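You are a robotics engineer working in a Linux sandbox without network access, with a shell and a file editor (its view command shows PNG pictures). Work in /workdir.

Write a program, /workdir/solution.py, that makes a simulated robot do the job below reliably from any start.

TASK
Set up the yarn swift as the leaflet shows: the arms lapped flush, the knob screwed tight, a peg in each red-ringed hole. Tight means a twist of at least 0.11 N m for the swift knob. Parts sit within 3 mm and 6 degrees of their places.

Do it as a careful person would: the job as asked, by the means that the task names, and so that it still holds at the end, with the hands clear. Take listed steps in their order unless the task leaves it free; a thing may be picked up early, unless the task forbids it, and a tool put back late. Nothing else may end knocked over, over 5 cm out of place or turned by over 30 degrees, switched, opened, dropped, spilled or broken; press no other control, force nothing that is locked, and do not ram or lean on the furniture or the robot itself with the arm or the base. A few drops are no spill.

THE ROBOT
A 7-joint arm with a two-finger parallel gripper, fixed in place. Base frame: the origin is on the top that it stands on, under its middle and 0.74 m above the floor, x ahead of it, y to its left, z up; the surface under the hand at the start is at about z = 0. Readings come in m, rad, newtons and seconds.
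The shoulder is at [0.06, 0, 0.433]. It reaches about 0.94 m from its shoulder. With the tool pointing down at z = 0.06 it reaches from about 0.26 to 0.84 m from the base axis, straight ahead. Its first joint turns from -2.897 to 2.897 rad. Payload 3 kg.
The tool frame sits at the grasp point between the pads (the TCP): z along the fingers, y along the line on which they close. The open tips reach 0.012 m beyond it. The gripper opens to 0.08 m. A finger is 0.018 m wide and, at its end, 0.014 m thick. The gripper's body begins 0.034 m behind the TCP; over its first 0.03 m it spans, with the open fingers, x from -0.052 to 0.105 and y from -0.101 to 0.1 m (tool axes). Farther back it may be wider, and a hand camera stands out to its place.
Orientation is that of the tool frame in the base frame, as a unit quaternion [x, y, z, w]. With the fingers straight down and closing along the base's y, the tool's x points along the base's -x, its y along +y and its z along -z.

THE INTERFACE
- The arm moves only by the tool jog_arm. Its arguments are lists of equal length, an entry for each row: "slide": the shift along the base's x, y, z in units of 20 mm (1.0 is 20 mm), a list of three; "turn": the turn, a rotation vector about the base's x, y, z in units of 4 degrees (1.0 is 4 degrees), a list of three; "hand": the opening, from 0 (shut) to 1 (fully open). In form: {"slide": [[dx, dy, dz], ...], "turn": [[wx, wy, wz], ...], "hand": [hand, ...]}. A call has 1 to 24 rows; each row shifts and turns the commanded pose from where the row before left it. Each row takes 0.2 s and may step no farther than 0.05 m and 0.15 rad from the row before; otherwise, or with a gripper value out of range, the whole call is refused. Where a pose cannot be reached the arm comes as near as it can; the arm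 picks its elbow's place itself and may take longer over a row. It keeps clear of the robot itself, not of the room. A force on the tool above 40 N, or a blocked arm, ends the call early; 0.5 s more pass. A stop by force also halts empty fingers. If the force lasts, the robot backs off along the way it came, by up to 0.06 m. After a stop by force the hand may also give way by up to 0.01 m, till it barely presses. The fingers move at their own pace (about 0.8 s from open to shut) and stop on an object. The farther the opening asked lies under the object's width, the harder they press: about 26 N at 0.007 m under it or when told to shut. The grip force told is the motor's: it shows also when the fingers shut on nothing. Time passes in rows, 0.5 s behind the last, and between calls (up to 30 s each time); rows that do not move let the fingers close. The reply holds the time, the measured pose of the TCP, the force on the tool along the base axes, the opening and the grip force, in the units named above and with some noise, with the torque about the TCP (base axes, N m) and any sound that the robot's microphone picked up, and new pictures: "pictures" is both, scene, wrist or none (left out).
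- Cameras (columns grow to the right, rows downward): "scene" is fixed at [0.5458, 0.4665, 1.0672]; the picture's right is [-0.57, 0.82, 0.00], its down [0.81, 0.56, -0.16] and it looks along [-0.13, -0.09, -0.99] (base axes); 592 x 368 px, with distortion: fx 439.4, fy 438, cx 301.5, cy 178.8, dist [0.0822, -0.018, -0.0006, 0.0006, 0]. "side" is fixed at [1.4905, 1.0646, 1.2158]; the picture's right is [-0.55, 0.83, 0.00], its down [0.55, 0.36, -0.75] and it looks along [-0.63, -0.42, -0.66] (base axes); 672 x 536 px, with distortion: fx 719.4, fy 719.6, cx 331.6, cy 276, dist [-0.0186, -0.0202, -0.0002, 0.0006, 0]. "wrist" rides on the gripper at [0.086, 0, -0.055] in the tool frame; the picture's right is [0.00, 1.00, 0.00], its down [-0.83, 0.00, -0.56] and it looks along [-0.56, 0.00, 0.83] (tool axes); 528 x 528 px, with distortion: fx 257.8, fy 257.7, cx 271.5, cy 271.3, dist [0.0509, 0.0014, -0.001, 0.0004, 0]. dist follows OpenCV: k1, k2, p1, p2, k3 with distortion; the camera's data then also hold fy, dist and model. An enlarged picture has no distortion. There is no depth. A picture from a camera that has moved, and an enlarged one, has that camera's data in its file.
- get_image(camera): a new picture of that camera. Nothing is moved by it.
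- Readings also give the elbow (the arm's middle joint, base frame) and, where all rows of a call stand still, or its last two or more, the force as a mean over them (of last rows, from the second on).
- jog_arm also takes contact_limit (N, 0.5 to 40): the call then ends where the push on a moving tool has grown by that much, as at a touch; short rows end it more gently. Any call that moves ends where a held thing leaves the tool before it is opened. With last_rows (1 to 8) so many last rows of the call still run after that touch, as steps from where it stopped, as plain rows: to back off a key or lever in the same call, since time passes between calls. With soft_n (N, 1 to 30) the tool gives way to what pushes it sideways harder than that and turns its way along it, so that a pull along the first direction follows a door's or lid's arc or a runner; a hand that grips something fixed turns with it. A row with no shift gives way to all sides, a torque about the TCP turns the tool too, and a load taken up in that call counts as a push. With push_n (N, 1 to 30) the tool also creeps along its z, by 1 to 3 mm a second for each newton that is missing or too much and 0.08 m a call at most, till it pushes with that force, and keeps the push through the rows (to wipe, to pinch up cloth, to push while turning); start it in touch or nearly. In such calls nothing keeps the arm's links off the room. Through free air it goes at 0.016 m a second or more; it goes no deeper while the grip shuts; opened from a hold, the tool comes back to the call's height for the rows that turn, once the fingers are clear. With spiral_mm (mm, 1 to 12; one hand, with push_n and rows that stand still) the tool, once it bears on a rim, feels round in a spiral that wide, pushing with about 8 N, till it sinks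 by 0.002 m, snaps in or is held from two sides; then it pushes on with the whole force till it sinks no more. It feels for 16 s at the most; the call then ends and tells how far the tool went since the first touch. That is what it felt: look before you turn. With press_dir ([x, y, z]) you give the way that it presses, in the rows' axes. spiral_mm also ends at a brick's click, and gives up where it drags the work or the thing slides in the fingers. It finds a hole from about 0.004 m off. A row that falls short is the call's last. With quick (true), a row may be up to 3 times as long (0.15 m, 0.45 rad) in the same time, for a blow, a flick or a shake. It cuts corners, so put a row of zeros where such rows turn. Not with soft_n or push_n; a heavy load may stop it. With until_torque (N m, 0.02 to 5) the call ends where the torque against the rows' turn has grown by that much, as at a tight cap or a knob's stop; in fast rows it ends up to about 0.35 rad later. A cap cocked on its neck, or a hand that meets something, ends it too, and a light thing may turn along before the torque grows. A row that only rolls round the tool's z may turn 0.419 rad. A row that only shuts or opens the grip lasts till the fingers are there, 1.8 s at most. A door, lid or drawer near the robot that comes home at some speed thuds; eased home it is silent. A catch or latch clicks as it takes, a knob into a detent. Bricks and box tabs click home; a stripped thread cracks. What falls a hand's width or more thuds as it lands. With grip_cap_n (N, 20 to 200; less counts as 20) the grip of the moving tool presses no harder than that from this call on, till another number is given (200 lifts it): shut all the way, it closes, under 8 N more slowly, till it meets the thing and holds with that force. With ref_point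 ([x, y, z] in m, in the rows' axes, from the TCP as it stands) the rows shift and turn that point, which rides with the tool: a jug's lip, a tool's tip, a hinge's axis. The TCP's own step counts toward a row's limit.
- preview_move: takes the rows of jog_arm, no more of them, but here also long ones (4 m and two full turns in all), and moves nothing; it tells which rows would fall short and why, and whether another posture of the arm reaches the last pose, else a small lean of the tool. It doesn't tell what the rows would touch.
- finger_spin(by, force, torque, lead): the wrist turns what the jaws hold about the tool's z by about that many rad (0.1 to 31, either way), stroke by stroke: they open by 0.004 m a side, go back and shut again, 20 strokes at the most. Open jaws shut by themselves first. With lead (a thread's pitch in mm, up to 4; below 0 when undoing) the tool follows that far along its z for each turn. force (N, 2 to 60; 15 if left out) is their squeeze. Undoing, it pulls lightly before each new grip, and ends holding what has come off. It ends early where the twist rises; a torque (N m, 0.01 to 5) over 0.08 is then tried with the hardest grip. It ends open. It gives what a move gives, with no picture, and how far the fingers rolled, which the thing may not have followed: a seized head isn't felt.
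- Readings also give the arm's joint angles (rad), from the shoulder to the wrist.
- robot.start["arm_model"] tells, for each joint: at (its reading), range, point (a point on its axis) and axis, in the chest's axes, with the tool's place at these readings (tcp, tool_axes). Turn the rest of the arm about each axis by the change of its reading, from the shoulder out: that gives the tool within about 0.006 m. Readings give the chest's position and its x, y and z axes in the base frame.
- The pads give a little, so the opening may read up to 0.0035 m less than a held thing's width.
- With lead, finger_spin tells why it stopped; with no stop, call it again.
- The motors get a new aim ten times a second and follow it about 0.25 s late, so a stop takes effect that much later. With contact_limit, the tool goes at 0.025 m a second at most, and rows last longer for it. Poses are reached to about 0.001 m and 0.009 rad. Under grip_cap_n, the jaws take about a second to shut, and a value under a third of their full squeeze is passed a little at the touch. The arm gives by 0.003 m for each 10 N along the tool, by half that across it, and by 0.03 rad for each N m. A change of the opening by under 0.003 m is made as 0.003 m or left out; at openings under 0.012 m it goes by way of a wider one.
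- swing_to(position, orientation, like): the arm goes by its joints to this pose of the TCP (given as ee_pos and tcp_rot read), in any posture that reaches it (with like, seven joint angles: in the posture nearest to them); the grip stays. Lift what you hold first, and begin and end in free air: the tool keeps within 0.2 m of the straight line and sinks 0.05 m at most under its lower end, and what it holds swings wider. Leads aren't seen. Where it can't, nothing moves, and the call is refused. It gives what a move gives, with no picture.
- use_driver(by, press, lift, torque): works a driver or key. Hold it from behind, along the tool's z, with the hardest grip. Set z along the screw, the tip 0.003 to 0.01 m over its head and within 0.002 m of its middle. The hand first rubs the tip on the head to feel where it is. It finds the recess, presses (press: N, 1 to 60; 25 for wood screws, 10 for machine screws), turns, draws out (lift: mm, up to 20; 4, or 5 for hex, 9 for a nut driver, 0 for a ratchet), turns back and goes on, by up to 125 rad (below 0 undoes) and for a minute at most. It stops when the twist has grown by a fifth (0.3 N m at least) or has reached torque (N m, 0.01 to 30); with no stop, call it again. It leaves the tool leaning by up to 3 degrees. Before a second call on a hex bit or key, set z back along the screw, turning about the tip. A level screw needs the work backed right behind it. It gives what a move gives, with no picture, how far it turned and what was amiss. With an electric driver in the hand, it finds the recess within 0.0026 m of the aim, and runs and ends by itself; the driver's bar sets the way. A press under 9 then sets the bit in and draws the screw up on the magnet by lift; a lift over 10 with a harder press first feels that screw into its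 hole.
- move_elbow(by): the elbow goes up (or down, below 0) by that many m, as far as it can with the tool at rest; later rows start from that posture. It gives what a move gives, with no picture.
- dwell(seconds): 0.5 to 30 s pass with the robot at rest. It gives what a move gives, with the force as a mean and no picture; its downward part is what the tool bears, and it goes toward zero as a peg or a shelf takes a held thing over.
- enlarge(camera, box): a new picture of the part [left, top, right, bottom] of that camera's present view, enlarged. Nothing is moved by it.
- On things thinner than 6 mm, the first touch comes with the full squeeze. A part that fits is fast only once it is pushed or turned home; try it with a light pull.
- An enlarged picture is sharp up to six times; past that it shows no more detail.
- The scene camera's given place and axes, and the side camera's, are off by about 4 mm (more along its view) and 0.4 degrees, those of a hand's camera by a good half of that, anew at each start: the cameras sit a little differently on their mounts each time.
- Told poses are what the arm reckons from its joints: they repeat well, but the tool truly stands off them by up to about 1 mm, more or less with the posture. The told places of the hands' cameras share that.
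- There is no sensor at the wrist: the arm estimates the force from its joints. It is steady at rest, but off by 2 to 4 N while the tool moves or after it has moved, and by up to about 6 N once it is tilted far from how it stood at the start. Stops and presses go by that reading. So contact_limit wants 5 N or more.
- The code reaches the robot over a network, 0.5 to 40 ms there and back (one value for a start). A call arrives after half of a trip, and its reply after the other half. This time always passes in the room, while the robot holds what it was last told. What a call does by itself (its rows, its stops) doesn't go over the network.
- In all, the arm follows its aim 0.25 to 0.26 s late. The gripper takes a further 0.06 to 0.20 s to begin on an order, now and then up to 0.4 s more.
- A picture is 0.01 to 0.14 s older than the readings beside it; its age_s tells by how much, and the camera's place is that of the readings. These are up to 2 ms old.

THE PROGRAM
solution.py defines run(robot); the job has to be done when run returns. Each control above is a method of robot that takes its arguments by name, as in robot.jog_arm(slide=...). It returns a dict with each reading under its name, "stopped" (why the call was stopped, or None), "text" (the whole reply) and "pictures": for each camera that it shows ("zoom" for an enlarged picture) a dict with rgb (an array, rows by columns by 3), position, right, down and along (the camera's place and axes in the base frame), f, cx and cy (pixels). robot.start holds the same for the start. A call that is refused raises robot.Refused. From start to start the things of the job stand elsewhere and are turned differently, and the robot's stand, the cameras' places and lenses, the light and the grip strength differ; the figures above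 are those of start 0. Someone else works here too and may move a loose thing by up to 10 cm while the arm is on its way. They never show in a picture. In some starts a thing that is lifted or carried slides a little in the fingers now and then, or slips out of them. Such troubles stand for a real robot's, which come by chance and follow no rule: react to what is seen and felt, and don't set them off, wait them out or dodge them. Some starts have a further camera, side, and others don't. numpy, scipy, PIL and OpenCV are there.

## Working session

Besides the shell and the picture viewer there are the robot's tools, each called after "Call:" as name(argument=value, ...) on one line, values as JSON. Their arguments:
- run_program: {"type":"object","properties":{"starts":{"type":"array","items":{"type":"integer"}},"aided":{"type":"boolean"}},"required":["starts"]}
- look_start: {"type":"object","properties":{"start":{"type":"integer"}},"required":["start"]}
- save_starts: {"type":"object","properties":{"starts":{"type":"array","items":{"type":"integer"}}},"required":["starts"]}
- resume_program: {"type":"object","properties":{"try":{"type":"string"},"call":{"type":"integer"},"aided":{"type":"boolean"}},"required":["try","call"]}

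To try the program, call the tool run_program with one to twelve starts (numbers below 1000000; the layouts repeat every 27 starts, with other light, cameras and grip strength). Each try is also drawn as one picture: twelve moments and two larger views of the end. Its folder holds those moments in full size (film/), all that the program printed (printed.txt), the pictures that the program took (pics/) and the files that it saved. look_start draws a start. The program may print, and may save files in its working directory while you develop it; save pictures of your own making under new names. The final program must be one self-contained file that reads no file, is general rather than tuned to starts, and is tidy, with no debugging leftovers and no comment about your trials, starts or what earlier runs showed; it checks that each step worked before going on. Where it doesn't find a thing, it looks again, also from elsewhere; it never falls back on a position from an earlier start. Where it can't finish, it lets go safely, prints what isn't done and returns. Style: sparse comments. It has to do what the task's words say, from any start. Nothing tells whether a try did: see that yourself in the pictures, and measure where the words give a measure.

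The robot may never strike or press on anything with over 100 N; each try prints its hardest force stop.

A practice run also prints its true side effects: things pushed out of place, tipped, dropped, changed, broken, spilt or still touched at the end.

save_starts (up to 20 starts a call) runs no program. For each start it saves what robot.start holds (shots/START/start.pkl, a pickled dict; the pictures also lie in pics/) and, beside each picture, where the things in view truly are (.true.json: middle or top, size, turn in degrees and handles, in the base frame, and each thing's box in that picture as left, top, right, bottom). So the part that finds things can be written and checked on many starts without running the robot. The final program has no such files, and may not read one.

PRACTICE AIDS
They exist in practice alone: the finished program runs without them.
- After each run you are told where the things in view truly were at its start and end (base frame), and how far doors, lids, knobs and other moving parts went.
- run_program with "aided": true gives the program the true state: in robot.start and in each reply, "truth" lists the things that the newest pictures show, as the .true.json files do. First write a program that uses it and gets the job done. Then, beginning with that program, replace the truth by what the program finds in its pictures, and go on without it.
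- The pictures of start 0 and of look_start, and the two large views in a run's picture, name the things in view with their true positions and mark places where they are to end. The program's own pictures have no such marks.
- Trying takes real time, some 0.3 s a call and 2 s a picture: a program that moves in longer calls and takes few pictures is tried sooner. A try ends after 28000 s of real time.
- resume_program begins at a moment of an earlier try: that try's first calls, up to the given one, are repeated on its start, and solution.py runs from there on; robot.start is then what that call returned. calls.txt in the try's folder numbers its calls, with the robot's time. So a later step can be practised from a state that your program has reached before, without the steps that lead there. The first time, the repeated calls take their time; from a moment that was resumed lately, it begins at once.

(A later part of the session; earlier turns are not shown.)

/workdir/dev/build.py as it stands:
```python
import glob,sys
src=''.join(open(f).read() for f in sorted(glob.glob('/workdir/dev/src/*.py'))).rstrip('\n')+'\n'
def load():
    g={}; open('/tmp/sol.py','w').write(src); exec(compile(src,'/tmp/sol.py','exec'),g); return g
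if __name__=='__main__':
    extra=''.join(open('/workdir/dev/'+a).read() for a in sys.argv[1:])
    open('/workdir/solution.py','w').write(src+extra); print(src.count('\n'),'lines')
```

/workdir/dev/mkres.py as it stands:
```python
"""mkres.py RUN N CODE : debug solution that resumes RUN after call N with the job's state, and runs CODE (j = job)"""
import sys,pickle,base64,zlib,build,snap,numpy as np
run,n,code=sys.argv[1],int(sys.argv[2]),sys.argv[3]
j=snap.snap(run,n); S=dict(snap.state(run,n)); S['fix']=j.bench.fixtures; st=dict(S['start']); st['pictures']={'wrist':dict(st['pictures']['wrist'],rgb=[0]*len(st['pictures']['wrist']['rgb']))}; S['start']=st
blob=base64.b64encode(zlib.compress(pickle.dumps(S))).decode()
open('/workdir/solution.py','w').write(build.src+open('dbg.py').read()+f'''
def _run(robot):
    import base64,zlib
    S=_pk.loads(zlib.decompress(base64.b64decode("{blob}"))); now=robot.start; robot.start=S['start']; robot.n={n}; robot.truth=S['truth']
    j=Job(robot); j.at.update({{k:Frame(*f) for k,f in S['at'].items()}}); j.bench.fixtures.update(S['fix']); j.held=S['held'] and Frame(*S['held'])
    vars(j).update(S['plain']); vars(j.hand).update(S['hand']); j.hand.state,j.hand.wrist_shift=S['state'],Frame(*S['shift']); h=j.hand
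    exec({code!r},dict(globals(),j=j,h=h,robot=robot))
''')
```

```bash
cd /workdir/dev; python3 mkres.py 058_start242 168 "h.state=now; h.resting=False; h.asked=0.053; h.rise(); j.find_swift(); j.find('knob'); j.persist(j.screw_on); j.stand_down()" && wc -l ../solution.py
```

```text
1887 ../solution.py
```

Call:
resume_program(try="057_start242", call=260, aided=true)

```text
start 242: the program ran to its end; ended at 405 s after 2 calls; force stops 0; side effects: none; picture: runs/060_start242/film.png
truly, at the start (base frame, m): swift foot middle [0.44, 0.355, 0.041], turned -153.0 degrees; thrust ring middle [0.573, 0.451, 0.005], turned 5.0 degrees; swift arm middle [0.377, 0.151, 0.009], turned 2.0 degrees; swift arm middle [0.32, 0.012, 0.009], turned 169.0 degrees; yarn peg middle [0.35, 0.543, 0.057], turned 90.0 degrees; yarn peg middle [0.35, 0.588, 0.057], turned 90.0 degrees; yarn peg middle [0.35, 0.633, 0.057], turned 90.0 degrees; yarn peg middle [0.35, 0.678, 0.057], turned 90.0 degrees; swift knob middle [0.471, 0.535, 0.014], turned 166.0 degrees
truly, at the end (base frame, m): swift foot middle [0.44, 0.355, 0.041], turned -153.0 degrees; thrust ring middle [0.44, 0.355, 0.045], turned 5.0 degrees; swift arm middle [0.441, 0.355, 0.058], turned -11.0 degrees; swift arm middle [0.441, 0.355, 0.058], turned -100.0 degrees; yarn peg middle [0.35, 0.543, 0.057], turned 90.0 degrees; yarn peg middle [0.35, 0.588, 0.057], turned 90.0 degrees; yarn peg middle [0.35, 0.633, 0.057], turned 90.0 degrees; yarn peg middle [0.35, 0.678, 0.057], turned 90.0 degrees; swift knob middle [0.497, 0.45, 0.017], turned 156.0 degrees
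NameError("name 'now' is not defined")
```

```bash
cd /workdir/dev; sed -i 's/j=j,h=h,robot=robot/j=j,h=h,robot=robot,now=now/' mkres.py; python3 mkres.py 058_start242 168 "h.state=now; h.resting=False; h.asked=0.053; h.rise(); j.find_swift(); j.find('knob'); j.persist(j.screw_on); j.stand_down()" && wc -l ../solution.py
```

```text
1887 ../solution.py
```

Call:
resume_program(try="057_start242", call=260, aided=true)

```text
start 242: the program ran to its end; ended at 761 s after 113 calls; force stops 0; side effects: none; picture: runs/061_start242/film.png
truly, at the start (base frame, m): swift foot middle [0.44, 0.355, 0.041], turned -153.0 degrees; thrust ring middle [0.573, 0.451, 0.005], turned 5.0 degrees; swift arm middle [0.377, 0.151, 0.009], turned 2.0 degrees; swift arm middle [0.32, 0.012, 0.009], turned 169.0 degrees; yarn peg middle [0.35, 0.543, 0.057], turned 90.0 degrees; yarn peg middle [0.35, 0.588, 0.057], turned 90.0 degrees; yarn peg middle [0.35, 0.633, 0.057], turned 90.0 degrees; yarn peg middle [0.35, 0.678, 0.057], turned 90.0 degrees; swift knob middle [0.471, 0.535, 0.014], turned 166.0 degrees
truly, at the end (base frame, m): swift foot middle [0.44, 0.354, 0.041], turned -154.0 degrees; swift arm middle [0.441, 0.355, 0.058], turned 19.0 degrees; swift arm middle [0.441, 0.355, 0.058], turned -72.0 degrees; yarn peg middle [0.35, 0.543, 0.057], turned 90.0 degrees; yarn peg middle [0.35, 0.588, 0.057], turned 90.0 degrees; yarn peg middle [0.35, 0.633, 0.057], turned 90.0 degrees; yarn peg middle [0.35, 0.678, 0.057], turned 90.0 degrees; swift knob middle [0.44, 0.354, 0.082], turned 139.0 degrees; leaflet middle [0.137, 0.441, 0.133], turned 105.0 degrees
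```

```bash
cd /workdir/runs; d=$(ls -d *_start242 | tail -1); echo $d; cut -c1-220 $d/log.txt
```

```text
061_start242
   #169 MOVED swift knob [0.471, 0.535, 0.014] [0.497, 0.45, 0.017]
> find_swift[] #169 t407.1
 measure_foot[] #176 -> True [440.8 355.1   0. ] y-2.8 t[0. 0.] truth [0.44, 0.355, 0.041] y-153.0 t0 q[0.51]
 measure_cross['lower arm'] #177 -> True [441.4 355.4  48.7] y168.9 t[0.1 0.1] truth [0.441, 0.355, 0.058] y-11.0 t0 q[0.08, 0.07, 0.06, 0.07, 0.04, 0.05, 0.03, 0.04, 0.06, 0.08, 0.12, 0.16, 0.97, 0.97, 0.15, 0.11, 0.09]
> find['knob'] #177 t415.0
 identify['knob'] #196 -> True [489.  444.8   8.3] y32.4 t[36.5 22.8] up [0.6366 0.3977 0.6607] truth [0.497, 0.45, 0.017] y156.0 t48 q1.0
> screw_on[] #196 t440.0
 > pick['knob'] #196 t440.0
  plan knob 1012.2 [ 0.4981  0.4505  0.0234  0.5583 -0.1   ] cpu 0.0
  > inspect['knob'] #196 t440.0
   locate['knob'] #199 -> True [489.  445.2   8.3] y32.1 t[36.6 22.6] truth [0.497, 0.45, 0.017] y156.0 t48 q[1.0, 1.0] pose [ 0.4973  0.45    0.1698  1.0499 -0.0052] q3 0.01
  > spin_cross[] #199 t455.0
   plan knob 1012.2 [ 0.4982  0.4508  0.0234  0.5521 -0.1   ] cpu 0.0
  plan knob 1012.2 [ 0.4982  0.4508  0.0234  0.5521 -0.1   ] cpu 0.0
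  > drag['knob'] #199 t455.0
   #207 MOVED swift knob [0.497, 0.45, 0.017] [0.499, 0.488, 0.017]
   > inspect['knob'] #209 t485.4
    locate['knob'] #213 -> True [489.2 485.9   8.3] y13.2 t[42.   9.5] truth [0.499, 0.488, 0.017] y156.0 t42 q[0.63, 0.61] pose [ 0.4976  0.4859  0.1698  3.1456 -0.002 ] q3 0.005
  plan knob 1010.5 [0.5002 0.4884 0.0235 3.3633 0.    ] cpu 0.0
  > inspect['knob'] #213 t490.0
   locate['knob'] #217 -> True [489.2 486.4   8.3] y11.5 t[42.2  8.2] truth [0.499, 0.488, 0.017] y156.0 t42 q[0.63, 0.62] pose [ 0.4987  0.4882  0.17    3.1456 -0.002 ] q3 0.007
  > spin_cross[] #217 t494.4
   plan knob 1010.5 [0.5002 0.4886 0.0235 3.3338 0.    ] cpu 0.0
   #223 t510.1 jog_arm [0.4293, 0.2872, 0.0738] F [-1.7, 0.0, 3.4] op 0.0364 stopped in row 24: the force on the tool changed by as much as was asked; the commanded po []  
   > find_swift[] #224 t512.4
    measure_foot[] #229 -> True [441.1 355.4   0. ] y-2.8 t[0. 0.] truth [0.44, 0.355, 0.041] y-153.0 t0 q[0.57]
    measure_cross['lower arm'] #230 -> True [440.8 356.1  48.8] y-164.8 t[ 0.1 -0.6] truth [0.441, 0.355, 0.058] y-75.0 t180 q[0.07, 0.04, 0.07, 0.07, 0.09, 0.08, 0.08, 0.07, 0.11, 0.09, 0.13, 0.17, 0.98, 0.98, 0.16, 0.1
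  plan knob 1010.4 [0.5002 0.4886 0.0235 0.1922 0.    ] cpu 0.0
  > drag['knob'] #230 t517.4
   #238 MOVED swift knob [0.499, 0.488, 0.017] [0.499, 0.527, 0.017]
   > inspect['knob'] #240 t549.7
    locate['knob'] #243 -> True [489.5 525.3   8.3] y7.5 t[42.7  5.3] truth [0.499, 0.526, 0.017] y156.0 t42 q[0.79, 0.8] pose [ 0.4986  0.5236  0.1697  3.1416 -0.004 ] q3 0.04
  plan knob 11.3 [ 0.5017  0.5268  0.0234  3.2643 -0.2   ] cpu 1.8
  locate['knob'] #247 -> True [489.2 525.1   8.3] y7.6 t[42.7  5.3] truth [0.499, 0.526, 0.017] y156.0 t42 q[0.71, 0.71] pose [ 0.5019  0.5271  0.1139  3.2603 -0.1968] q3 0.145
  locate['knob'] #250 -> True [488.3 525.    8.3] y8.4 t[42.6  6. ] truth [0.499, 0.526, 0.017] y156.0 t42 q[0.84, 0.84] pose [ 0.5009  0.5261  0.053   3.2682 -0.2066] q3 0.129
 > insert[] #255 t573.3
  measure_held[] #261 -> True [-6.7 -0.2 16.6] up [30.9 -0.2] q[1.0] pose [0.4376 0.3555 0.1161 3.184  0.6517] q3 -0.049
  measure_foot[] #262 -> True [440.7 355.3   0. ] y-2.8 t[0. 0.] truth [0.44, 0.355, 0.041] y-153.0 t0 q[1.0]
   #266 t586.5 jog_arm [0.4379, 0.3549, 0.0943] F [-1.3, 1.3, 1.2] op 0.0331 stopped in row 5: the force on the tool changed by as much as was asked; the commanded pos []  
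   #272 t660.4 finger_spin [0.4404, 0.3549, 0.0917] F [-0.1, 1.3, 1.6] op 0.0515 None [] 20.595 
   #273 t724.8 finger_spin [0.4402, 0.355, 0.0883] F [-0.4, 0.0, 1.4] op 0.0511 None [] 15.708 
   #274 t750.1 finger_spin [0.4411, 0.3549, 0.0881] F [-0.3, 0.2, 0.4] op 0.0508 the twist at the wrist rose to the torque asked for [] 1.501 
> stand_down[] #277 t754.5
calls 281 t 761.4 cpu 46
```

Call:
resume_program(try="057_start242", call=464, aided=true)

```text
start 242: the program ran to its end; ended at 1252 s after 171 calls; force stops 0; side effects: none; picture: runs/062_start242/film.png
truly, at the start (base frame, m): swift foot middle [0.44, 0.355, 0.041], turned -153.0 degrees; thrust ring middle [0.573, 0.451, 0.005], turned 5.0 degrees; swift arm middle [0.377, 0.151, 0.009], turned 2.0 degrees; swift arm middle [0.32, 0.012, 0.009], turned 169.0 degrees; yarn peg middle [0.35, 0.543, 0.057], turned 90.0 degrees; yarn peg middle [0.35, 0.588, 0.057], turned 90.0 degrees; yarn peg middle [0.35, 0.633, 0.057], turned 90.0 degrees; yarn peg middle [0.35, 0.678, 0.057], turned 90.0 degrees; swift knob middle [0.471, 0.535, 0.014], turned 166.0 degrees
truly, at the end (base frame, m): swift foot middle [0.441, 0.354, 0.041], turned -154.0 degrees; swift arm middle [0.441, 0.355, 0.058], turned -43.0 degrees; swift arm middle [0.441, 0.355, 0.058], turned -135.0 degrees; yarn peg middle [0.35, 0.543, 0.057], turned 90.0 degrees; yarn peg middle [0.35, 0.588, 0.057], turned 90.0 degrees; yarn peg middle [0.35, 0.633, 0.057], turned 90.0 degrees; yarn peg middle [0.35, 0.678, 0.057], turned 90.0 degrees; swift knob middle [0.441, 0.354, 0.082], turned -133.0 degrees; leaflet middle [0.137, 0.441, 0.133], turned 105.0 degrees
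```

```bash
cd /workdir/runs; d=$(ls -d *_start242 | tail -1); echo $d; cut -c1-200 $d/log.txt; cd ../dev; python3 build.py; md5sum ../solution.py
```

```text
062_start242
   #169 MOVED swift knob [0.471, 0.535, 0.014] [0.465, 0.467, 0.017]
> find_swift[] #169 t785.3
 measure_foot[] #175 -> True [441.  355.2   0. ] y-2.8 t[0. 0.] truth [0.44, 0.355, 0.041] y-153.0 t0 q[0.97]
 measure_cross['lower arm'] #176 -> True [441.9 355.1  48.6] y142.3 t[ 0.2 -0.2] truth [0.441, 0.355, 0.058] y-38.0 t0 q[0.07, 0.06, 0.06, 0.06, 0.05, 0.06, 0.08, 0.32, 0.98, 0.17, 0.1, 0.09, 0.08, 0.
> find['knob'] #176 t790.8
 identify['knob'] #194 -> True [466.8 457.5   8.2] y137.2 t[-4.6 42.6] up [-0.0795  0.7435  0.664 ] truth [0.465, 0.467, 0.017] y152.0 t48 q1.0
> screw_on[] #194 t813.1
 > pick['knob'] #194 t813.1
  plan knob 1005.0 [ 0.4656  0.4687  0.0235 -1.4643  0.    ] cpu 0.0
  > inspect['knob'] #194 t813.1
   locate['knob'] #197 -> True [466.6 457.1   8.2] y137.0 t[-4.4 42.6] truth [0.465, 0.467, 0.017] y152.0 t48 q[1.0, 1.0] pose [ 0.466   0.4671  0.1697  3.6674 -0.0014] q3 0.072
  > spin_cross[] #197 t827.5
   plan knob 1005.0 [ 0.4655  0.4683  0.0235 -1.4686  0.    ] cpu 0.0
  plan knob 1005.0 [ 0.4655  0.4683  0.0235 -1.4686  0.    ] cpu 0.0
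  > drag['knob'] #197 t827.5
   #203 MOVED swift knob [0.465, 0.467, 0.017] [0.471, 0.495, 0.016]
   #203 t851.4 jog_arm [0.4655, 0.4668, 0.0337] F [-1.1, 0.1, 0.8] op 0.0 stopped in row 11: the force on the tool changed by as much as was asked; the commanded po []  
   > inspect['knob'] #205 t854.8
    locate['knob'] #208 -> False [479.7 479.3   8.2] y137.0 t[-4.4 42.6] truth [0.471, 0.495, 0.016] y-171.0 t90 q[0.11, 0.35] pose [0.4793 0.489  0.1697 4.1888 0.0045] q3 0.091
    > find['knob'] #208 t858.1
     identify['knob'] #222 -> True [473.9 482.4  17. ] y98.7 t[-8.7 56.6] up [-0.1515  0.9885  0.    ] truth [0.471, 0.495, 0.016] y-171.0 t90 q0.78
  plan knob 1004.7 [ 0.4716  0.4973  0.0223 -1.4187  0.    ] cpu 0.0
  > inspect['knob'] #222 t876.1
   locate['knob'] #225 -> True [474.  482.6  17. ] y98.9 t[-8.9 56.6] truth [0.471, 0.495, 0.016] y-171.0 t90 q[0.96, 0.96] pose [ 0.4719  0.4961  0.1691  2.0916 -0.0003] q3 0.017
  > spin_cross[] #225 t890.9
   plan knob 1004.7 [ 0.4717  0.4975  0.0223 -1.4149  0.    ] cpu 0.0
   > find_swift[] #234 t913.6
    measure_foot[] #239 -> True [441.2 355.4   0. ] y-2.8 t[0. 0.] truth [0.44, 0.355, 0.041] y-153.0 t0 q[1.0]
    measure_cross['lower arm'] #240 -> True [441.3 355.8  48.7] y137.0 t[-0.2 -0.5] truth [0.44, 0.355, 0.058] y-43.0 t0 q[0.07, 0.07, 0.05, 0.03, 0.05, 0.08, 0.11, 0.11, 0.98, 0.98, 0.13, 0.08, 0.06,
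  plan knob 1004.4 [ 0.4717  0.4975  0.0223 -1.4149  0.    ] cpu 0.0
  > drag['knob'] #240 t919.5
   #248 MOVED swift knob [0.471, 0.495, 0.016] [0.449, 0.509, 0.016]
   > inspect['knob'] #250 t948.0
    locate['knob'] #254 -> True [451.9 496.7  17. ] y99.7 t[-9.7 56.5] truth [0.449, 0.509, 0.016] y-170.0 t90 q[0.25, 0.95] pose [ 0.4413  0.5133  0.1701  2.6215 -0.0088] q3 0.246
  plan knob 375.5 [0.4494 0.5115 0.0223 1.7406 0.    ] cpu 0.1
  > inspect['knob'] #254 t952.8
   locate['knob'] #257 -> True [452.2 496.5  17. ] y99.7 t[-9.6 56.5] truth [0.449, 0.509, 0.016] y-170.0 t90 q[0.94, 0.94] pose [0.4504 0.5091 0.17   2.6215 0.0044] q3 0.237
  > spin_cross[] #257 t956.2
   plan knob 375.5 [0.4496 0.5113 0.0223 1.7398 0.    ] cpu 0.1
  plan knob 375.5 [0.4496 0.5113 0.0223 1.7398 0.    ] cpu 0.1
  locate['knob'] #264 -> True [452.2 496.6  17. ] y100.7 t[-10.6  56.3] truth [0.449, 0.509, 0.016] y-170.0 t90 q[0.95, 0.95] pose [0.4496 0.5118 0.1124 1.7393 0.0028] q3 -0.03
  locate['knob'] #267 -> True [452.1 496.5  17. ] y99.7 t[-9.6 56.5] truth [0.449, 0.509, 0.016] y-170.0 t90 q[0.92, 0.92] pose [ 0.4489  0.5111  0.0527  1.7549 -0.0041] q3 -0.014
 > insert[] #272 t983.2
 > put_down[] #272 t983.2
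   #279 t1000.9 jog_arm [0.4746, 0.0767, 0.0218] F [-0.5, 0.5, 1.9] op 0.0324 stopped in row 24: the force on the tool changed by as much as was asked; the commanded po []  
  > release[] #279 t1000.9
  > find['knob'] #282 t1005.4
   identify['knob'] #297 -> True [475.1  62.1  16.6] y4.4 t[-0.2 57.3] up [-0.0041  0.9999  0.0135] truth [0.474, 0.075, 0.016] y-180.0 t90 q0.89
> screw_on[] #297 t1024.7
 > pick['knob'] #297 t1024.7
  plan knob 20.7 [0.475  0.0801 0.0212 1.5749 0.6   ] cpu 0.4
  locate['knob'] #304 -> True [475.2  62.   16.6] y4.5 t[-0.3 57.3] truth [0.474, 0.075, 0.016] y-180.0 t90 q[0.94, 0.94] pose [0.4747 0.0803 0.1116 1.5739 0.5983] q3 -0.035
  locate['knob'] #307 -> True [475.2  62.   16.6] y4.3 t[-0.1 57.3] truth [0.474, 0.075, 0.016] y-180.0 t90 q[0.95, 0.95] pose [0.4744 0.0803 0.0509 1.5761 0.6077] q3 -0.066
 > insert[] #312 t1058.8
  measure_held[] #319 -> True [12.  -0.2 14.4] up [-46.8  -0. ] q[0.82, 0.83, 0.82, 0.5, 0.63, 0.82, 0.55, 0.52, 0.54, 0.8, 0.24, 0.54, 0.51, 0.35, 0.26, 0.44, 0.45, 0.14, 0.26, 0.13, 0.27] pose [ 0.4
  measure_foot[] #320 -> True [440.5 355.3   0. ] y-2.8 t[0. 0.] truth [0.44, 0.355, 0.041] y-153.0 t0 q[1.0]
   #324 t1076.3 jog_arm [0.4458, 0.3552, 0.094] F [-2.7, -0.8, 0.9] op 0.0324 stopped in row 4: the force on the tool changed by as much as was asked; the commanded pos []  
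   #330 t1152.2 finger_spin [0.4409, 0.3553, 0.0914] F [-0.4, 0.7, 0.7] op 0.0508 None [] 20.595 
   #331 t1216.7 finger_spin [0.4408, 0.3543, 0.0882] F [-1.2, 0.9, -0.4] op 0.0508 None [] 15.708 
   #332 t1240.8 finger_spin [0.4405, 0.3548, 0.0878] F [-2.0, 1.2, 0.1] op 0.0504 the twist at the wrist rose to the torque asked for [] 1.117 
> stand_down[] #335 t1245.4
calls 339 t 1252.4 cpu 80
1779 lines
0e499624627fa0c5db22c92a45091554  ../solution.py
```

Call:
run_program(starts=[248,249,250,251,252,253,254,255,256,257,258,259])

```text
start 248: the program ran to its end; ended at 667 s after 351 calls; force stops 0; side effects: none; picture: runs/063_start248/film.png
truly, at the start (base frame, m): 
truly, at the end (base frame, m): swift foot middle [0.456, 0.257, 0.041], turned -52.0 degrees; thrust ring middle [0.456, 0.258, 0.045], turned 163.0 degrees; swift arm middle [0.456, 0.257, 0.058], turned -136.0 degrees; swift arm middle [0.456, 0.257, 0.058], turned -46.0 degrees; yarn peg middle [0.356, 0.16, 0.1], turned -136.0 degrees; yarn peg middle [0.557, 0.355, 0.1], turned -166.0 degrees; yarn peg middle [0.553, 0.156, 0.1], turned 92.0 degrees; yarn peg middle [0.358, 0.358, 0.1], turned -154.0 degrees; swift knob middle [0.456, 0.257, 0.082], turned 146.0 degrees; leaflet middle [0.442, 0.025, 0.133], turned 176.0 degrees

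start 249: the program ran to its end; ended at 645 s after 342 calls; force stops 0; side effects: none; picture: runs/063_start249/film.png
truly, at the start (base frame, m): swift foot middle [0.564, 0.127, 0.041], turned -172.0 degrees; thrust ring middle [0.735, 0.036, 0.005], turned -151.0 degrees; swift arm middle [0.657, -0.177, 0.009], turned 80.0 degrees; swift arm middle [0.742, -0.364, 0.009], turned -146.0 degrees; yarn peg middle [0.43, 0.065, 0.057], turned 135.0 degrees; yarn peg middle [0.398, 0.097, 0.057], turned 135.0 degrees; yarn peg middle [0.366, 0.129, 0.057], turned 135.0 degrees; yarn peg middle [0.334, 0.161, 0.057], turned 135.0 degrees; swift knob middle [0.504, -0.079, 0.014], turned 176.0 degrees; leaflet middle [0.359, -0.323, 0.133], turned 133.0 degrees
truly, at the end (base frame, m): swift foot middle [0.563, 0.127, 0.041], turned -172.0 degrees; thrust ring middle [0.563, 0.127, 0.045], turned -162.0 degrees; swift arm middle [0.563, 0.127, 0.058], turned 53.0 degrees; swift arm middle [0.563, 0.127, 0.058], turned -37.0 degrees; yarn peg middle [0.478, 0.016, 0.1], turned -132.0 degrees; yarn peg middle [0.647, 0.239, 0.1], turned -133.0 degrees; yarn peg middle [0.675, 0.043, 0.1], turned 138.0 degrees; yarn peg middle [0.451, 0.211, 0.1], turned 138.0 degrees; swift knob middle [0.563, 0.127, 0.082], turned -179.0 degrees; lantern cane middle [0.281, 0.38, 0.047], turned 135.0 degrees; lantern cane middle [0.308, 0.407, 0.047], turned 135.0 degrees; lantern cane middle [0.254, 0.353, 0.047], turned 135.0 degrees; lantern cane middle [0.227, 0.326, 0.047], turned 135.0 degrees; lantern cane middle [0.2, 0.299, 0.047], turned 135.0 degrees; lantern cane middle [0.173, 0.272, 0.047], turned 135.0 degrees

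start 250: the program ran to its end; ended at 755 s after 416 calls; force stops 0; side effects: none; picture: runs/063_start250/film.png
truly, at the start (base frame, m): swift foot middle [0.549, 0.216, 0.041], turned -47.0 degrees; thrust ring middle [0.034, 0.403, 0.005], turned -154.0 degrees; swift arm middle [0.525, 0.443, 0.009], turned -166.0 degrees; swift arm middle [0.819, 0.275, 0.009], turned -97.0 degrees; yarn peg middle [0.207, 0.3, 0.057], turned 180.0 degrees; yarn peg middle [0.162, 0.3, 0.057], turned 180.0 degrees; yarn peg middle [0.117, 0.3, 0.057], turned 180.0 degrees; yarn peg middle [0.072, 0.3, 0.057], turned 180.0 degrees; swift knob middle [0.368, 0.282, 0.014], turned -161.0 degrees; leaflet middle [0.432, -0.051, 0.133], turned 178.0 degrees
truly, at the end (base frame, m): swift foot middle [0.549, 0.216, 0.041], turned -47.0 degrees; thrust ring middle [0.549, 0.216, 0.045], turned -163.0 degrees; swift arm middle [0.549, 0.215, 0.058], turned 37.0 degrees; swift arm middle [0.549, 0.216, 0.058], turned -53.0 degrees; yarn peg middle [0.437, 0.131, 0.1], turned 38.0 degrees; yarn peg middle [0.66, 0.3, 0.1], turned -173.0 degrees; yarn peg middle [0.633, 0.104, 0.1], turned -96.0 degrees; yarn peg middle [0.464, 0.327, 0.1], turned -162.0 degrees; swift knob middle [0.549, 0.216, 0.082], turned -153.0 degrees
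Trying again: a part slipped out of the fingers

start 251: the program ran to its end; ended at 357 s after 277 calls; force stops 0; side effects: none; picture: runs/063_start251/film.png
truly, at the start (base frame, m): swift foot middle [0.414, -0.325, 0.041], turned 50.0 degrees; thrust ring middle [0.222, -0.241, 0.005], turned 48.0 degrees; swift arm middle [0.331, -0.572, 0.009], turned 17.0 degrees; swift arm middle [0.317, -0.696, 0.009], turned 175.0 degrees; yarn peg middle [0.3, -0.107, 0.057], turned 90.0 degrees; yarn peg middle [0.3, -0.062, 0.057], turned 90.0 degrees; yarn peg middle [0.3, -0.017, 0.057], turned 90.0 degrees; yarn peg middle [0.3, 0.028, 0.057], turned 90.0 degrees; swift knob middle [0.252, 0.082, 0.014], turned -42.0 degrees
truly, at the end (base frame, m): swift foot middle [0.414, -0.325, 0.041], turned 50.0 degrees; thrust ring middle [0.414, -0.325, 0.045], turned 57.0 degrees; swift arm middle [0.414, -0.326, 0.058], turned -6.0 degrees; swift arm middle [0.414, -0.326, 0.058], turned -97.0 degrees; yarn peg middle [0.3, -0.107, 0.057], turned 90.0 degrees; yarn peg middle [0.3, -0.062, 0.057], turned 90.0 degrees; yarn peg middle [0.3, -0.017, 0.057], turned 90.0 degrees; yarn peg middle [0.3, 0.028, 0.057], turned 90.0 degrees; swift knob middle [0.302, -0.309, 0.081], turned -1.0 degrees; leaflet middle [-0.018, -0.451, 0.133], turned 94.0 degrees
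Trying again: a pose is out of reach
Not done: a pose is out of reach. Not fitted: knob, peg 1, peg 2, peg 3, peg 4.

start 252: the program ran to its end; ended at 693 s after 378 calls; force stops 0; side effects: none; picture: runs/063_start252/film.png
truly, at the start (base frame, m): 
truly, at the end (base frame, m): swift foot middle [0.482, -0.074, 0.041], turned 94.0 degrees; thrust ring middle [0.483, -0.075, 0.045], turned 53.0 degrees; swift arm middle [0.482, -0.075, 0.058], turned -164.0 degrees; swift arm middle [0.482, -0.075, 0.058], turned -74.0 degrees; yarn peg middle [0.347, -0.112, 0.1], turned -170.0 degrees; yarn peg middle [0.617, -0.037, 0.1], turned -171.0 degrees; yarn peg middle [0.519, -0.21, 0.1], turned 99.0 degrees; yarn peg middle [0.445, 0.06, 0.1], turned -139.0 degrees; swift knob middle [0.482, -0.074, 0.082], turned -141.0 degrees

start 253: the program ran to its end; ended at 725 s after 419 calls; force stops 0; side effects: none; picture: runs/063_start253/film.png
truly, at the start (base frame, m): 
truly, at the end (base frame, m): swift foot middle [0.365, 0.338, 0.041], turned 174.0 degrees; thrust ring middle [0.365, 0.339, 0.045], turned 57.0 degrees; swift arm middle [0.365, 0.338, 0.058], turned -129.0 degrees; swift arm middle [0.365, 0.338, 0.058], turned 141.0 degrees; yarn peg middle [0.278, 0.228, 0.1], turned -129.0 degrees; yarn peg middle [0.453, 0.447, 0.1], turned 52.0 degrees; yarn peg middle [0.475, 0.25, 0.1], turned 141.0 degrees; yarn peg middle [0.256, 0.426, 0.1], turned 93.0 degrees; swift knob middle [0.365, 0.338, 0.082], turned 168.0 degrees; leaflet middle [0.116, 0.393, 0.133], turned 100.0 degrees

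start 254: the program ran to its end; ended at 674 s after 367 calls; force stops 0; side effects: none; picture: runs/063_start254/film.png
truly, at the start (base frame, m): swift foot middle [0.364, -0.175, 0.041], turned 112.0 degrees; thrust ring middle [0.67, 0.014, 0.005], turned 3.0 degrees; swift arm middle [0.144, -0.276, 0.009], turned -39.0 degrees; swift arm middle [0.255, -0.274, 0.009], turned 133.0 degrees; yarn peg middle [0.631, 0.136, 0.057], turned 45.0 degrees; yarn peg middle [0.663, 0.168, 0.057], turned 45.0 degrees; yarn peg middle [0.695, 0.2, 0.057], turned 45.0 degrees; yarn peg middle [0.727, 0.232, 0.057], turned 45.0 degrees; swift knob middle [0.816, 0.115, 0.014], turned 17.0 degrees; leaflet middle [0.333, 0.276, 0.133], turned 54.0 degrees
truly, at the end (base frame, m): swift foot middle [0.364, -0.175, 0.041], turned 112.0 degrees; thrust ring middle [0.363, -0.175, 0.045], turned 5.0 degrees; swift arm middle [0.363, -0.175, 0.058], turned -44.0 degrees; swift arm middle [0.363, -0.175, 0.058], turned -134.0 degrees; yarn peg middle [0.464, -0.273, 0.1], turned -36.0 degrees; yarn peg middle [0.263, -0.078, 0.1], turned 162.0 degrees; yarn peg middle [0.46, -0.074, 0.1], turned 40.0 degrees; yarn peg middle [0.266, -0.276, 0.1], turned 40.0 degrees; swift knob middle [0.364, -0.175, 0.082], turned 22.0 degrees

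start 255: the program ran to its end; ended at 631 s after 347 calls; force stops 0; side effects: none; picture: runs/063_start255/film.png
truly, at the start (base frame, m): swift foot middle [0.597, -0.101, 0.041], turned 39.0 degrees; thrust ring middle [0.472, 0.121, 0.005], turned 31.0 degrees; swift arm middle [0.387, -0.144, 0.009], turned 112.0 degrees; swift arm middle [0.227, -0.277, 0.009], turned 149.0 degrees; yarn peg middle [0.631, 0.136, 0.057], turned 45.0 degrees; yarn peg middle [0.663, 0.168, 0.057], turned 45.0 degrees; yarn peg middle [0.695, 0.2, 0.057], turned 45.0 degrees; yarn peg middle [0.726, 0.232, 0.057], turned 45.0 degrees; swift knob middle [0.776, 0.096, 0.014], turned -151.0 degrees; leaflet middle [0.309, 0.248, 0.133], turned 56.0 degrees
truly, at the end (base frame, m): swift foot middle [0.597, -0.101, 0.041], turned 40.0 degrees; thrust ring middle [0.596, -0.101, 0.045], turned 37.0 degrees; swift arm middle [0.597, -0.101, 0.058], turned 112.0 degrees; swift arm middle [0.597, -0.101, 0.058], turned -158.0 degrees; yarn peg middle [0.65, -0.231, 0.1], turned 121.0 degrees; yarn peg middle [0.544, 0.028, 0.1], turned 107.0 degrees; yarn peg middle [0.726, -0.048, 0.1], turned 17.0 degrees; yarn peg middle [0.467, -0.154, 0.1], turned 47.0 degrees; swift knob middle [0.597, -0.101, 0.082], turned -159.0 degrees

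start 256: the program ran to its end; ended at 694 s after 369 calls; force stops 0; side effects: none; picture: runs/063_start256/film.png
truly, at the start (base frame, m): swift foot middle [0.439, -0.394, 0.041], turned 131.0 degrees; thrust ring middle [0.282, -0.1, 0.005], turned -110.0 degrees; swift arm middle [0.38, -0.657, 0.009], turned -16.0 degrees; swift arm middle [0.273, -0.797, 0.009], turned -176.0 degrees; yarn peg middle [0.35, -0.257, 0.057], turned 90.0 degrees; yarn peg middle [0.35, -0.212, 0.057], turned 90.0 degrees; yarn peg middle [0.35, -0.167, 0.057], turned 90.0 degrees; yarn peg middle [0.35, -0.122, 0.057], turned 90.0 degrees; swift knob middle [0.469, -0.091, 0.014], turned -160.0 degrees; leaflet middle [0.054, -0.455, 0.133], turned 90.0 degrees
truly, at the end (base frame, m): swift foot middle [0.438, -0.394, 0.041], turned 131.0 degrees; thrust ring middle [0.438, -0.394, 0.045], turned -101.0 degrees; swift arm middle [0.438, -0.394, 0.058], turned -105.0 degrees; swift arm middle [0.438, -0.394, 0.058], turned 165.0 degrees; yarn peg middle [0.402, -0.529, 0.1], turned 74.0 degrees; yarn peg middle [0.474, -0.259, 0.1], turned 75.0 degrees; yarn peg middle [0.573, -0.43, 0.1], turned -15.0 degrees; yarn peg middle [0.303, -0.358, 0.1], turned 89.0 degrees; swift knob middle [0.438, -0.394, 0.082], turned -167.0 degrees; leaflet middle [0.054, -0.455, 0.133], turned 90.0 degrees

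start 257: the program ran to its end; ended at 657 s after 344 calls; force stops 0; side effects: none; picture: runs/063_start257/film.png
truly, at the start (base frame, m): swift foot middle [0.268, 0.365, 0.041], turned -158.0 degrees; thrust ring middle [0.409, 0.386, 0.005], turned 68.0 degrees; swift arm middle [0.297, 0.171, 0.009], turned -171.0 degrees; swift arm middle [0.317, 0.042, 0.009], turned -174.0 degrees; yarn peg middle [0.3, 0.593, 0.057], turned 90.0 degrees; yarn peg middle [0.3, 0.638, 0.057], turned 90.0 degrees; yarn peg middle [0.3, 0.683, 0.057], turned 90.0 degrees; yarn peg middle [0.3, 0.728, 0.057], turned 90.0 degrees; swift knob middle [0.411, 0.654, 0.014], turned -90.0 degrees; leaflet middle [0.033, 0.456, 0.133], turned 89.0 degrees
truly, at the end (base frame, m): swift foot middle [0.268, 0.364, 0.041], turned -161.0 degrees; thrust ring middle [0.268, 0.364, 0.045], turned 76.0 degrees; swift arm middle [0.268, 0.364, 0.058], turned -137.0 degrees; swift arm middle [0.268, 0.364, 0.058], turned 133.0 degrees; yarn peg middle [0.166, 0.267, 0.1], turned -136.0 degrees; yarn peg middle [0.37, 0.46, 0.1], turned 44.0 degrees; yarn peg middle [0.364, 0.262, 0.1], turned 133.0 degrees; yarn peg middle [0.171, 0.465, 0.1], turned 91.0 degrees; swift knob middle [0.268, 0.364, 0.082], turned -97.0 degrees; leaflet middle [0.033, 0.456, 0.133], turned 89.0 degrees

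start 258: the program ran to its end; ended at 716 s after 382 calls; force stops 0; side effects: none; picture: runs/063_start258/film.png
truly, at the start (base frame, m): swift foot middle [0.392, 0.361, 0.041], turned -127.0 degrees; thrust ring middle [0.242, 0.419, 0.005], turned 38.0 degrees; swift arm middle [0.644, 0.345, 0.009], turned 109.0 degrees; swift arm middle [0.803, 0.275, 0.009], turned -77.0 degrees; yarn peg middle [0.207, 0.3, 0.057], turned 180.0 degrees; yarn peg middle [0.162, 0.3, 0.057], turned 180.0 degrees; yarn peg middle [0.117, 0.3, 0.057], turned 180.0 degrees; yarn peg middle [0.072, 0.3, 0.057], turned 180.0 degrees; swift knob middle [0.112, 0.382, 0.014], turned -92.0 degrees
truly, at the end (base frame, m): swift foot middle [0.393, 0.361, 0.041], turned -127.0 degrees; thrust ring middle [0.393, 0.361, 0.045], turned 33.0 degrees; swift arm middle [0.393, 0.361, 0.058], turned 52.0 degrees; swift arm middle [0.393, 0.361, 0.058], turned -38.0 degrees; yarn peg middle [0.307, 0.25, 0.1], turned -126.0 degrees; yarn peg middle [0.478, 0.472, 0.1], turned -158.0 degrees; yarn peg middle [0.503, 0.275, 0.1], turned 99.0 degrees; yarn peg middle [0.282, 0.446, 0.1], turned -147.0 degrees; swift knob middle [0.393, 0.361, 0.082], turned -127.0 degrees

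start 259: the program ran to its end; ended at 716 s after 377 calls; force stops 0; side effects: none; picture: runs/063_start259/film.png
truly, at the start (base frame, m): swift foot middle [0.538, -0.082, 0.041], turned -157.0 degrees; thrust ring middle [0.51, 0.091, 0.005], turned 142.0 degrees; swift arm middle [0.739, -0.226, 0.009], turned -152.0 degrees; swift arm middle [0.774, -0.386, 0.009], turned -129.0 degrees; yarn peg middle [0.43, 0.065, 0.057], turned 135.0 degrees; yarn peg middle [0.398, 0.097, 0.057], turned 135.0 degrees; yarn peg middle [0.366, 0.129, 0.057], turned 135.0 degrees; yarn peg middle [0.334, 0.161, 0.057], turned 135.0 degrees; swift knob middle [0.371, -0.014, 0.014], turned 42.0 degrees; leaflet middle [0.378, -0.318, 0.133], turned 140.0 degrees
truly, at the end (base frame, m): swift foot middle [0.537, -0.084, 0.041], turned -160.0 degrees; thrust ring middle [0.537, -0.084, 0.045], turned 117.0 degrees; swift arm middle [0.537, -0.084, 0.058], turned -176.0 degrees; swift arm middle [0.537, -0.085, 0.058], turned -86.0 degrees; yarn peg middle [0.398, -0.094, 0.1], turned 179.0 degrees; yarn peg middle [0.677, -0.075, 0.1], turned -171.0 degrees; yarn peg middle [0.547, -0.224, 0.1], turned 88.0 degrees; yarn peg middle [0.528, 0.055, 0.1], turned 139.0 degrees; swift knob middle [0.537, -0.084, 0.082], turned 47.0 degrees
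```

View /workdir/runs/063_start251/film.png

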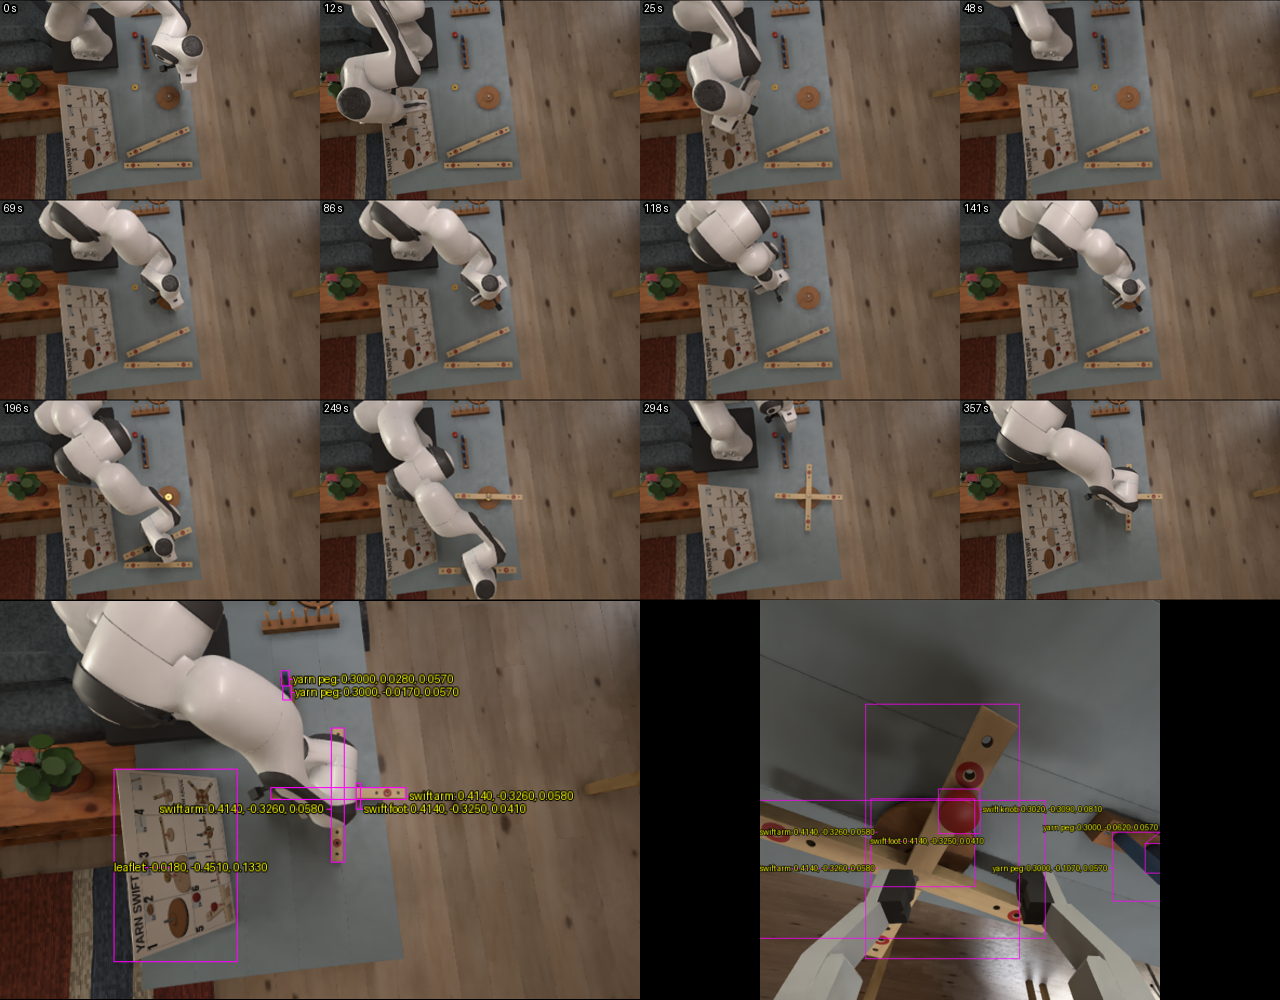

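```bash
cd /workdir/runs/063_start251; sed -n '165,280p' calls.txt | tr '\n' ';'; ls pics/*.png | xargs -n1 basename | tail -22 | tr '\n' ' '
```

```text
165 221.7 s enlarge;166 221.8 s get_image;167 224.3 s jog_arm;168 225.6 s swing_to;169 226.9 s swing_to;170 228.5 s swing_to;171 229.9 s jog_arm;172 230.9 s dwell;173 230.9 s get_image;174 231.6 s enlarge;175 236.5 s jog_arm;176 237.6 s dwell;177 237.6 s get_image;178 238.3 s enlarge;179 240.1 s jog_arm;180 242.6 s jog_arm;181 244.2 s jog_arm;182 245.3 s jog_arm;183 247.6 s jog_arm;184 249.3 s jog_arm;185 250.9 s swing_to;186 252.1 s swing_to;187 253.4 s swing_to;188 254.4 s swing_to;189 255.5 s jog_arm;190 256.6 s dwell;191 256.6 s enlarge;192 256.6 s get_image;193 259.0 s jog_arm;194 260.1 s dwell;195 260.1 s enlarge;196 260.1 s get_image;197 260.5 s get_image;198 260.6 s get_image;199 261.9 s jog_arm;200 263.1 s jog_arm;201 264.2 s jog_arm;202 266.6 s jog_arm;203 268.1 s jog_arm;204 269.2 s jog_arm;205 270.3 s jog_arm;206 272.7 s jog_arm;207 273.7 s dwell;208 273.7 s enlarge;209 273.8 s get_image;210 276.8 s jog_arm;211 278.0 s swing_to;212 279.3 s swing_to;213 280.5 s swing_to;214 281.7 s swing_to;215 283.0 s jog_arm;216 284.0 s dwell;217 284.1 s enlarge;218 285.4 s jog_arm;219 287.5 s jog_arm;220 290.5 s swing_to;221 292.0 s swing_to;222 293.9 s swing_to;223 295.7 s swing_to;224 296.8 s jog_arm;225 297.9 s dwell;226 297.9 s enlarge;227 303.4 s jog_arm;228 304.2 s jog_arm;229 305.2 s dwell;230 305.2 s enlarge;231 306.6 s jog_arm;232 309.1 s jog_arm;233 310.7 s jog_arm;234 311.9 s jog_arm;235 314.4 s jog_arm;236 316.6 s jog_arm;237 319.1 s jog_arm;238 320.6 s jog_arm;239 321.6 s jog_arm;240 322.5 s jog_arm;241 323.4 s jog_arm;242 324.4 s jog_arm;243 325.1 s jog_arm;244 325.9 s jog_arm;245 326.8 s jog_arm;246 327.7 s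 jog_arm;247 328.5 s jog_arm;248 329.2 s jog_arm;249 330.0 s jog_arm;250 330.7 s jog_arm;251 331.4 s jog_arm;252 332.2 s jog_arm;253 339.0 s jog_arm;254 340.4 s jog_arm;255 341.4 s jog_arm;256 342.3 s jog_arm;257 343.1 s jog_arm;258 343.8 s jog_arm;259 344.5 s jog_arm;260 345.2 s jog_arm;261 350.2 s jog_arm;262 351.4 s jog_arm;263 352.5 s jog_arm;264 354.2 s jog_arm;265 355.2 s jog_arm;266 355.9 s jog_arm;267 356.6 s jog_arm;268 357.4 s jog_arm;175_zoom.png 176_wrist.png 180_zoom.png 181_wrist.png 182_wrist.png 192_zoom.png 193_wrist.png 200_wrist.png 201_zoom.png 205_wrist.png 206_zoom.png 220_zoom.png 221_wrist.png 224_zoom.png 225_wrist.png 226_wrist.png 227_wrist.png 238_zoom.png 239_wrist.png 248_zoom.png 258_zoom.png 262_zoom.png 
```

```bash
cd /workdir/dev; cp ../solution.py final_v6.py; rm -rf src_v6; cp -r src src_v6; python3 build.py dbg.py; sed -n '1,75p' ../runs/063_start251/calls.txt | tr '\n' ';'
```

```text
1779 lines
1 2.0 s jog_arm;2 2.0 s get_image;3 3.4 s jog_arm;4 4.5 s swing_to;5 5.8 s swing_to;6 7.0 s swing_to;7 8.2 s swing_to;8 9.3 s jog_arm;9 9.3 s get_image;10 12.3 s get_image;11 13.9 s jog_arm;12 15.0 s swing_to;13 16.1 s swing_to;14 17.2 s swing_to;15 18.3 s swing_to;16 19.5 s jog_arm;17 19.5 s get_image;18 21.2 s jog_arm;19 22.5 s swing_to;20 23.6 s swing_to;21 24.8 s swing_to;22 26.0 s swing_to;23 27.1 s jog_arm;24 28.1 s dwell;25 28.2 s get_image;26 29.6 s jog_arm;27 30.8 s swing_to;28 31.7 s swing_to;29 33.0 s swing_to;30 34.1 s jog_arm;31 35.1 s dwell;32 35.1 s get_image;33 36.6 s jog_arm;34 37.7 s swing_to;35 38.7 s swing_to;36 39.9 s swing_to;37 41.0 s jog_arm;38 42.0 s dwell;39 42.1 s get_image;40 43.5 s jog_arm;41 44.6 s swing_to;42 45.6 s swing_to;43 46.8 s swing_to;44 48.0 s jog_arm;45 49.0 s dwell;46 49.0 s get_image;47 50.6 s jog_arm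;48 51.7 s swing_to;49 53.0 s swing_to;50 54.3 s swing_to;51 55.4 s swing_to;52 57.5 s jog_arm;53 58.6 s dwell;54 58.6 s get_image;55 61.6 s jog_arm;56 62.7 s jog_arm;57 63.7 s dwell;58 63.8 s get_image;59 65.0 s jog_arm;60 66.5 s swing_to;61 67.9 s swing_to;62 69.4 s swing_to;63 70.5 s jog_arm;64 71.5 s dwell;65 71.6 s get_image;66 74.5 s jog_arm;67 75.5 s dwell;68 75.5 s get_image;69 76.8 s jog_arm;70 78.4 s swing_to;71 79.7 s swing_to;72 81.2 s swing_to;73 82.3 s jog_arm;74 83.4 s dwell;75 83.4 s get_image;
```

Call:
run_program(starts=[251], aided=true)

```text
start 251: the program ran to its end; ended at 738 s after 423 calls; force stops 0; side effects: none; picture: runs/064_start251/film.png
truly, at the start (base frame, m): swift foot middle [0.414, -0.325, 0.041], turned 50.0 degrees; thrust ring middle [0.222, -0.241, 0.005], turned 48.0 degrees; swift arm middle [0.331, -0.572, 0.009], turned 17.0 degrees; swift arm middle [0.317, -0.696, 0.009], turned 175.0 degrees; yarn peg middle [0.3, -0.107, 0.057], turned 90.0 degrees; yarn peg middle [0.3, -0.062, 0.057], turned 90.0 degrees; yarn peg middle [0.3, -0.017, 0.057], turned 90.0 degrees; yarn peg middle [0.3, 0.028, 0.057], turned 90.0 degrees; swift knob middle [0.252, 0.082, 0.014], turned -42.0 degrees
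truly, at the end (base frame, m): swift foot middle [0.414, -0.325, 0.041], turned 49.0 degrees; thrust ring middle [0.414, -0.326, 0.045], turned 57.0 degrees; swift arm middle [0.414, -0.325, 0.058], turned -7.0 degrees; swift arm middle [0.414, -0.325, 0.058], turned 83.0 degrees; yarn peg middle [0.553, -0.341, 0.1], turned 154.0 degrees; yarn peg middle [0.275, -0.309, 0.1], turned 143.0 degrees; yarn peg middle [0.399, -0.464, 0.1], turned 125.0 degrees; yarn peg middle [0.43, -0.186, 0.1], turned 113.0 degrees; swift knob middle [0.414, -0.325, 0.082], turned -48.0 degrees
```

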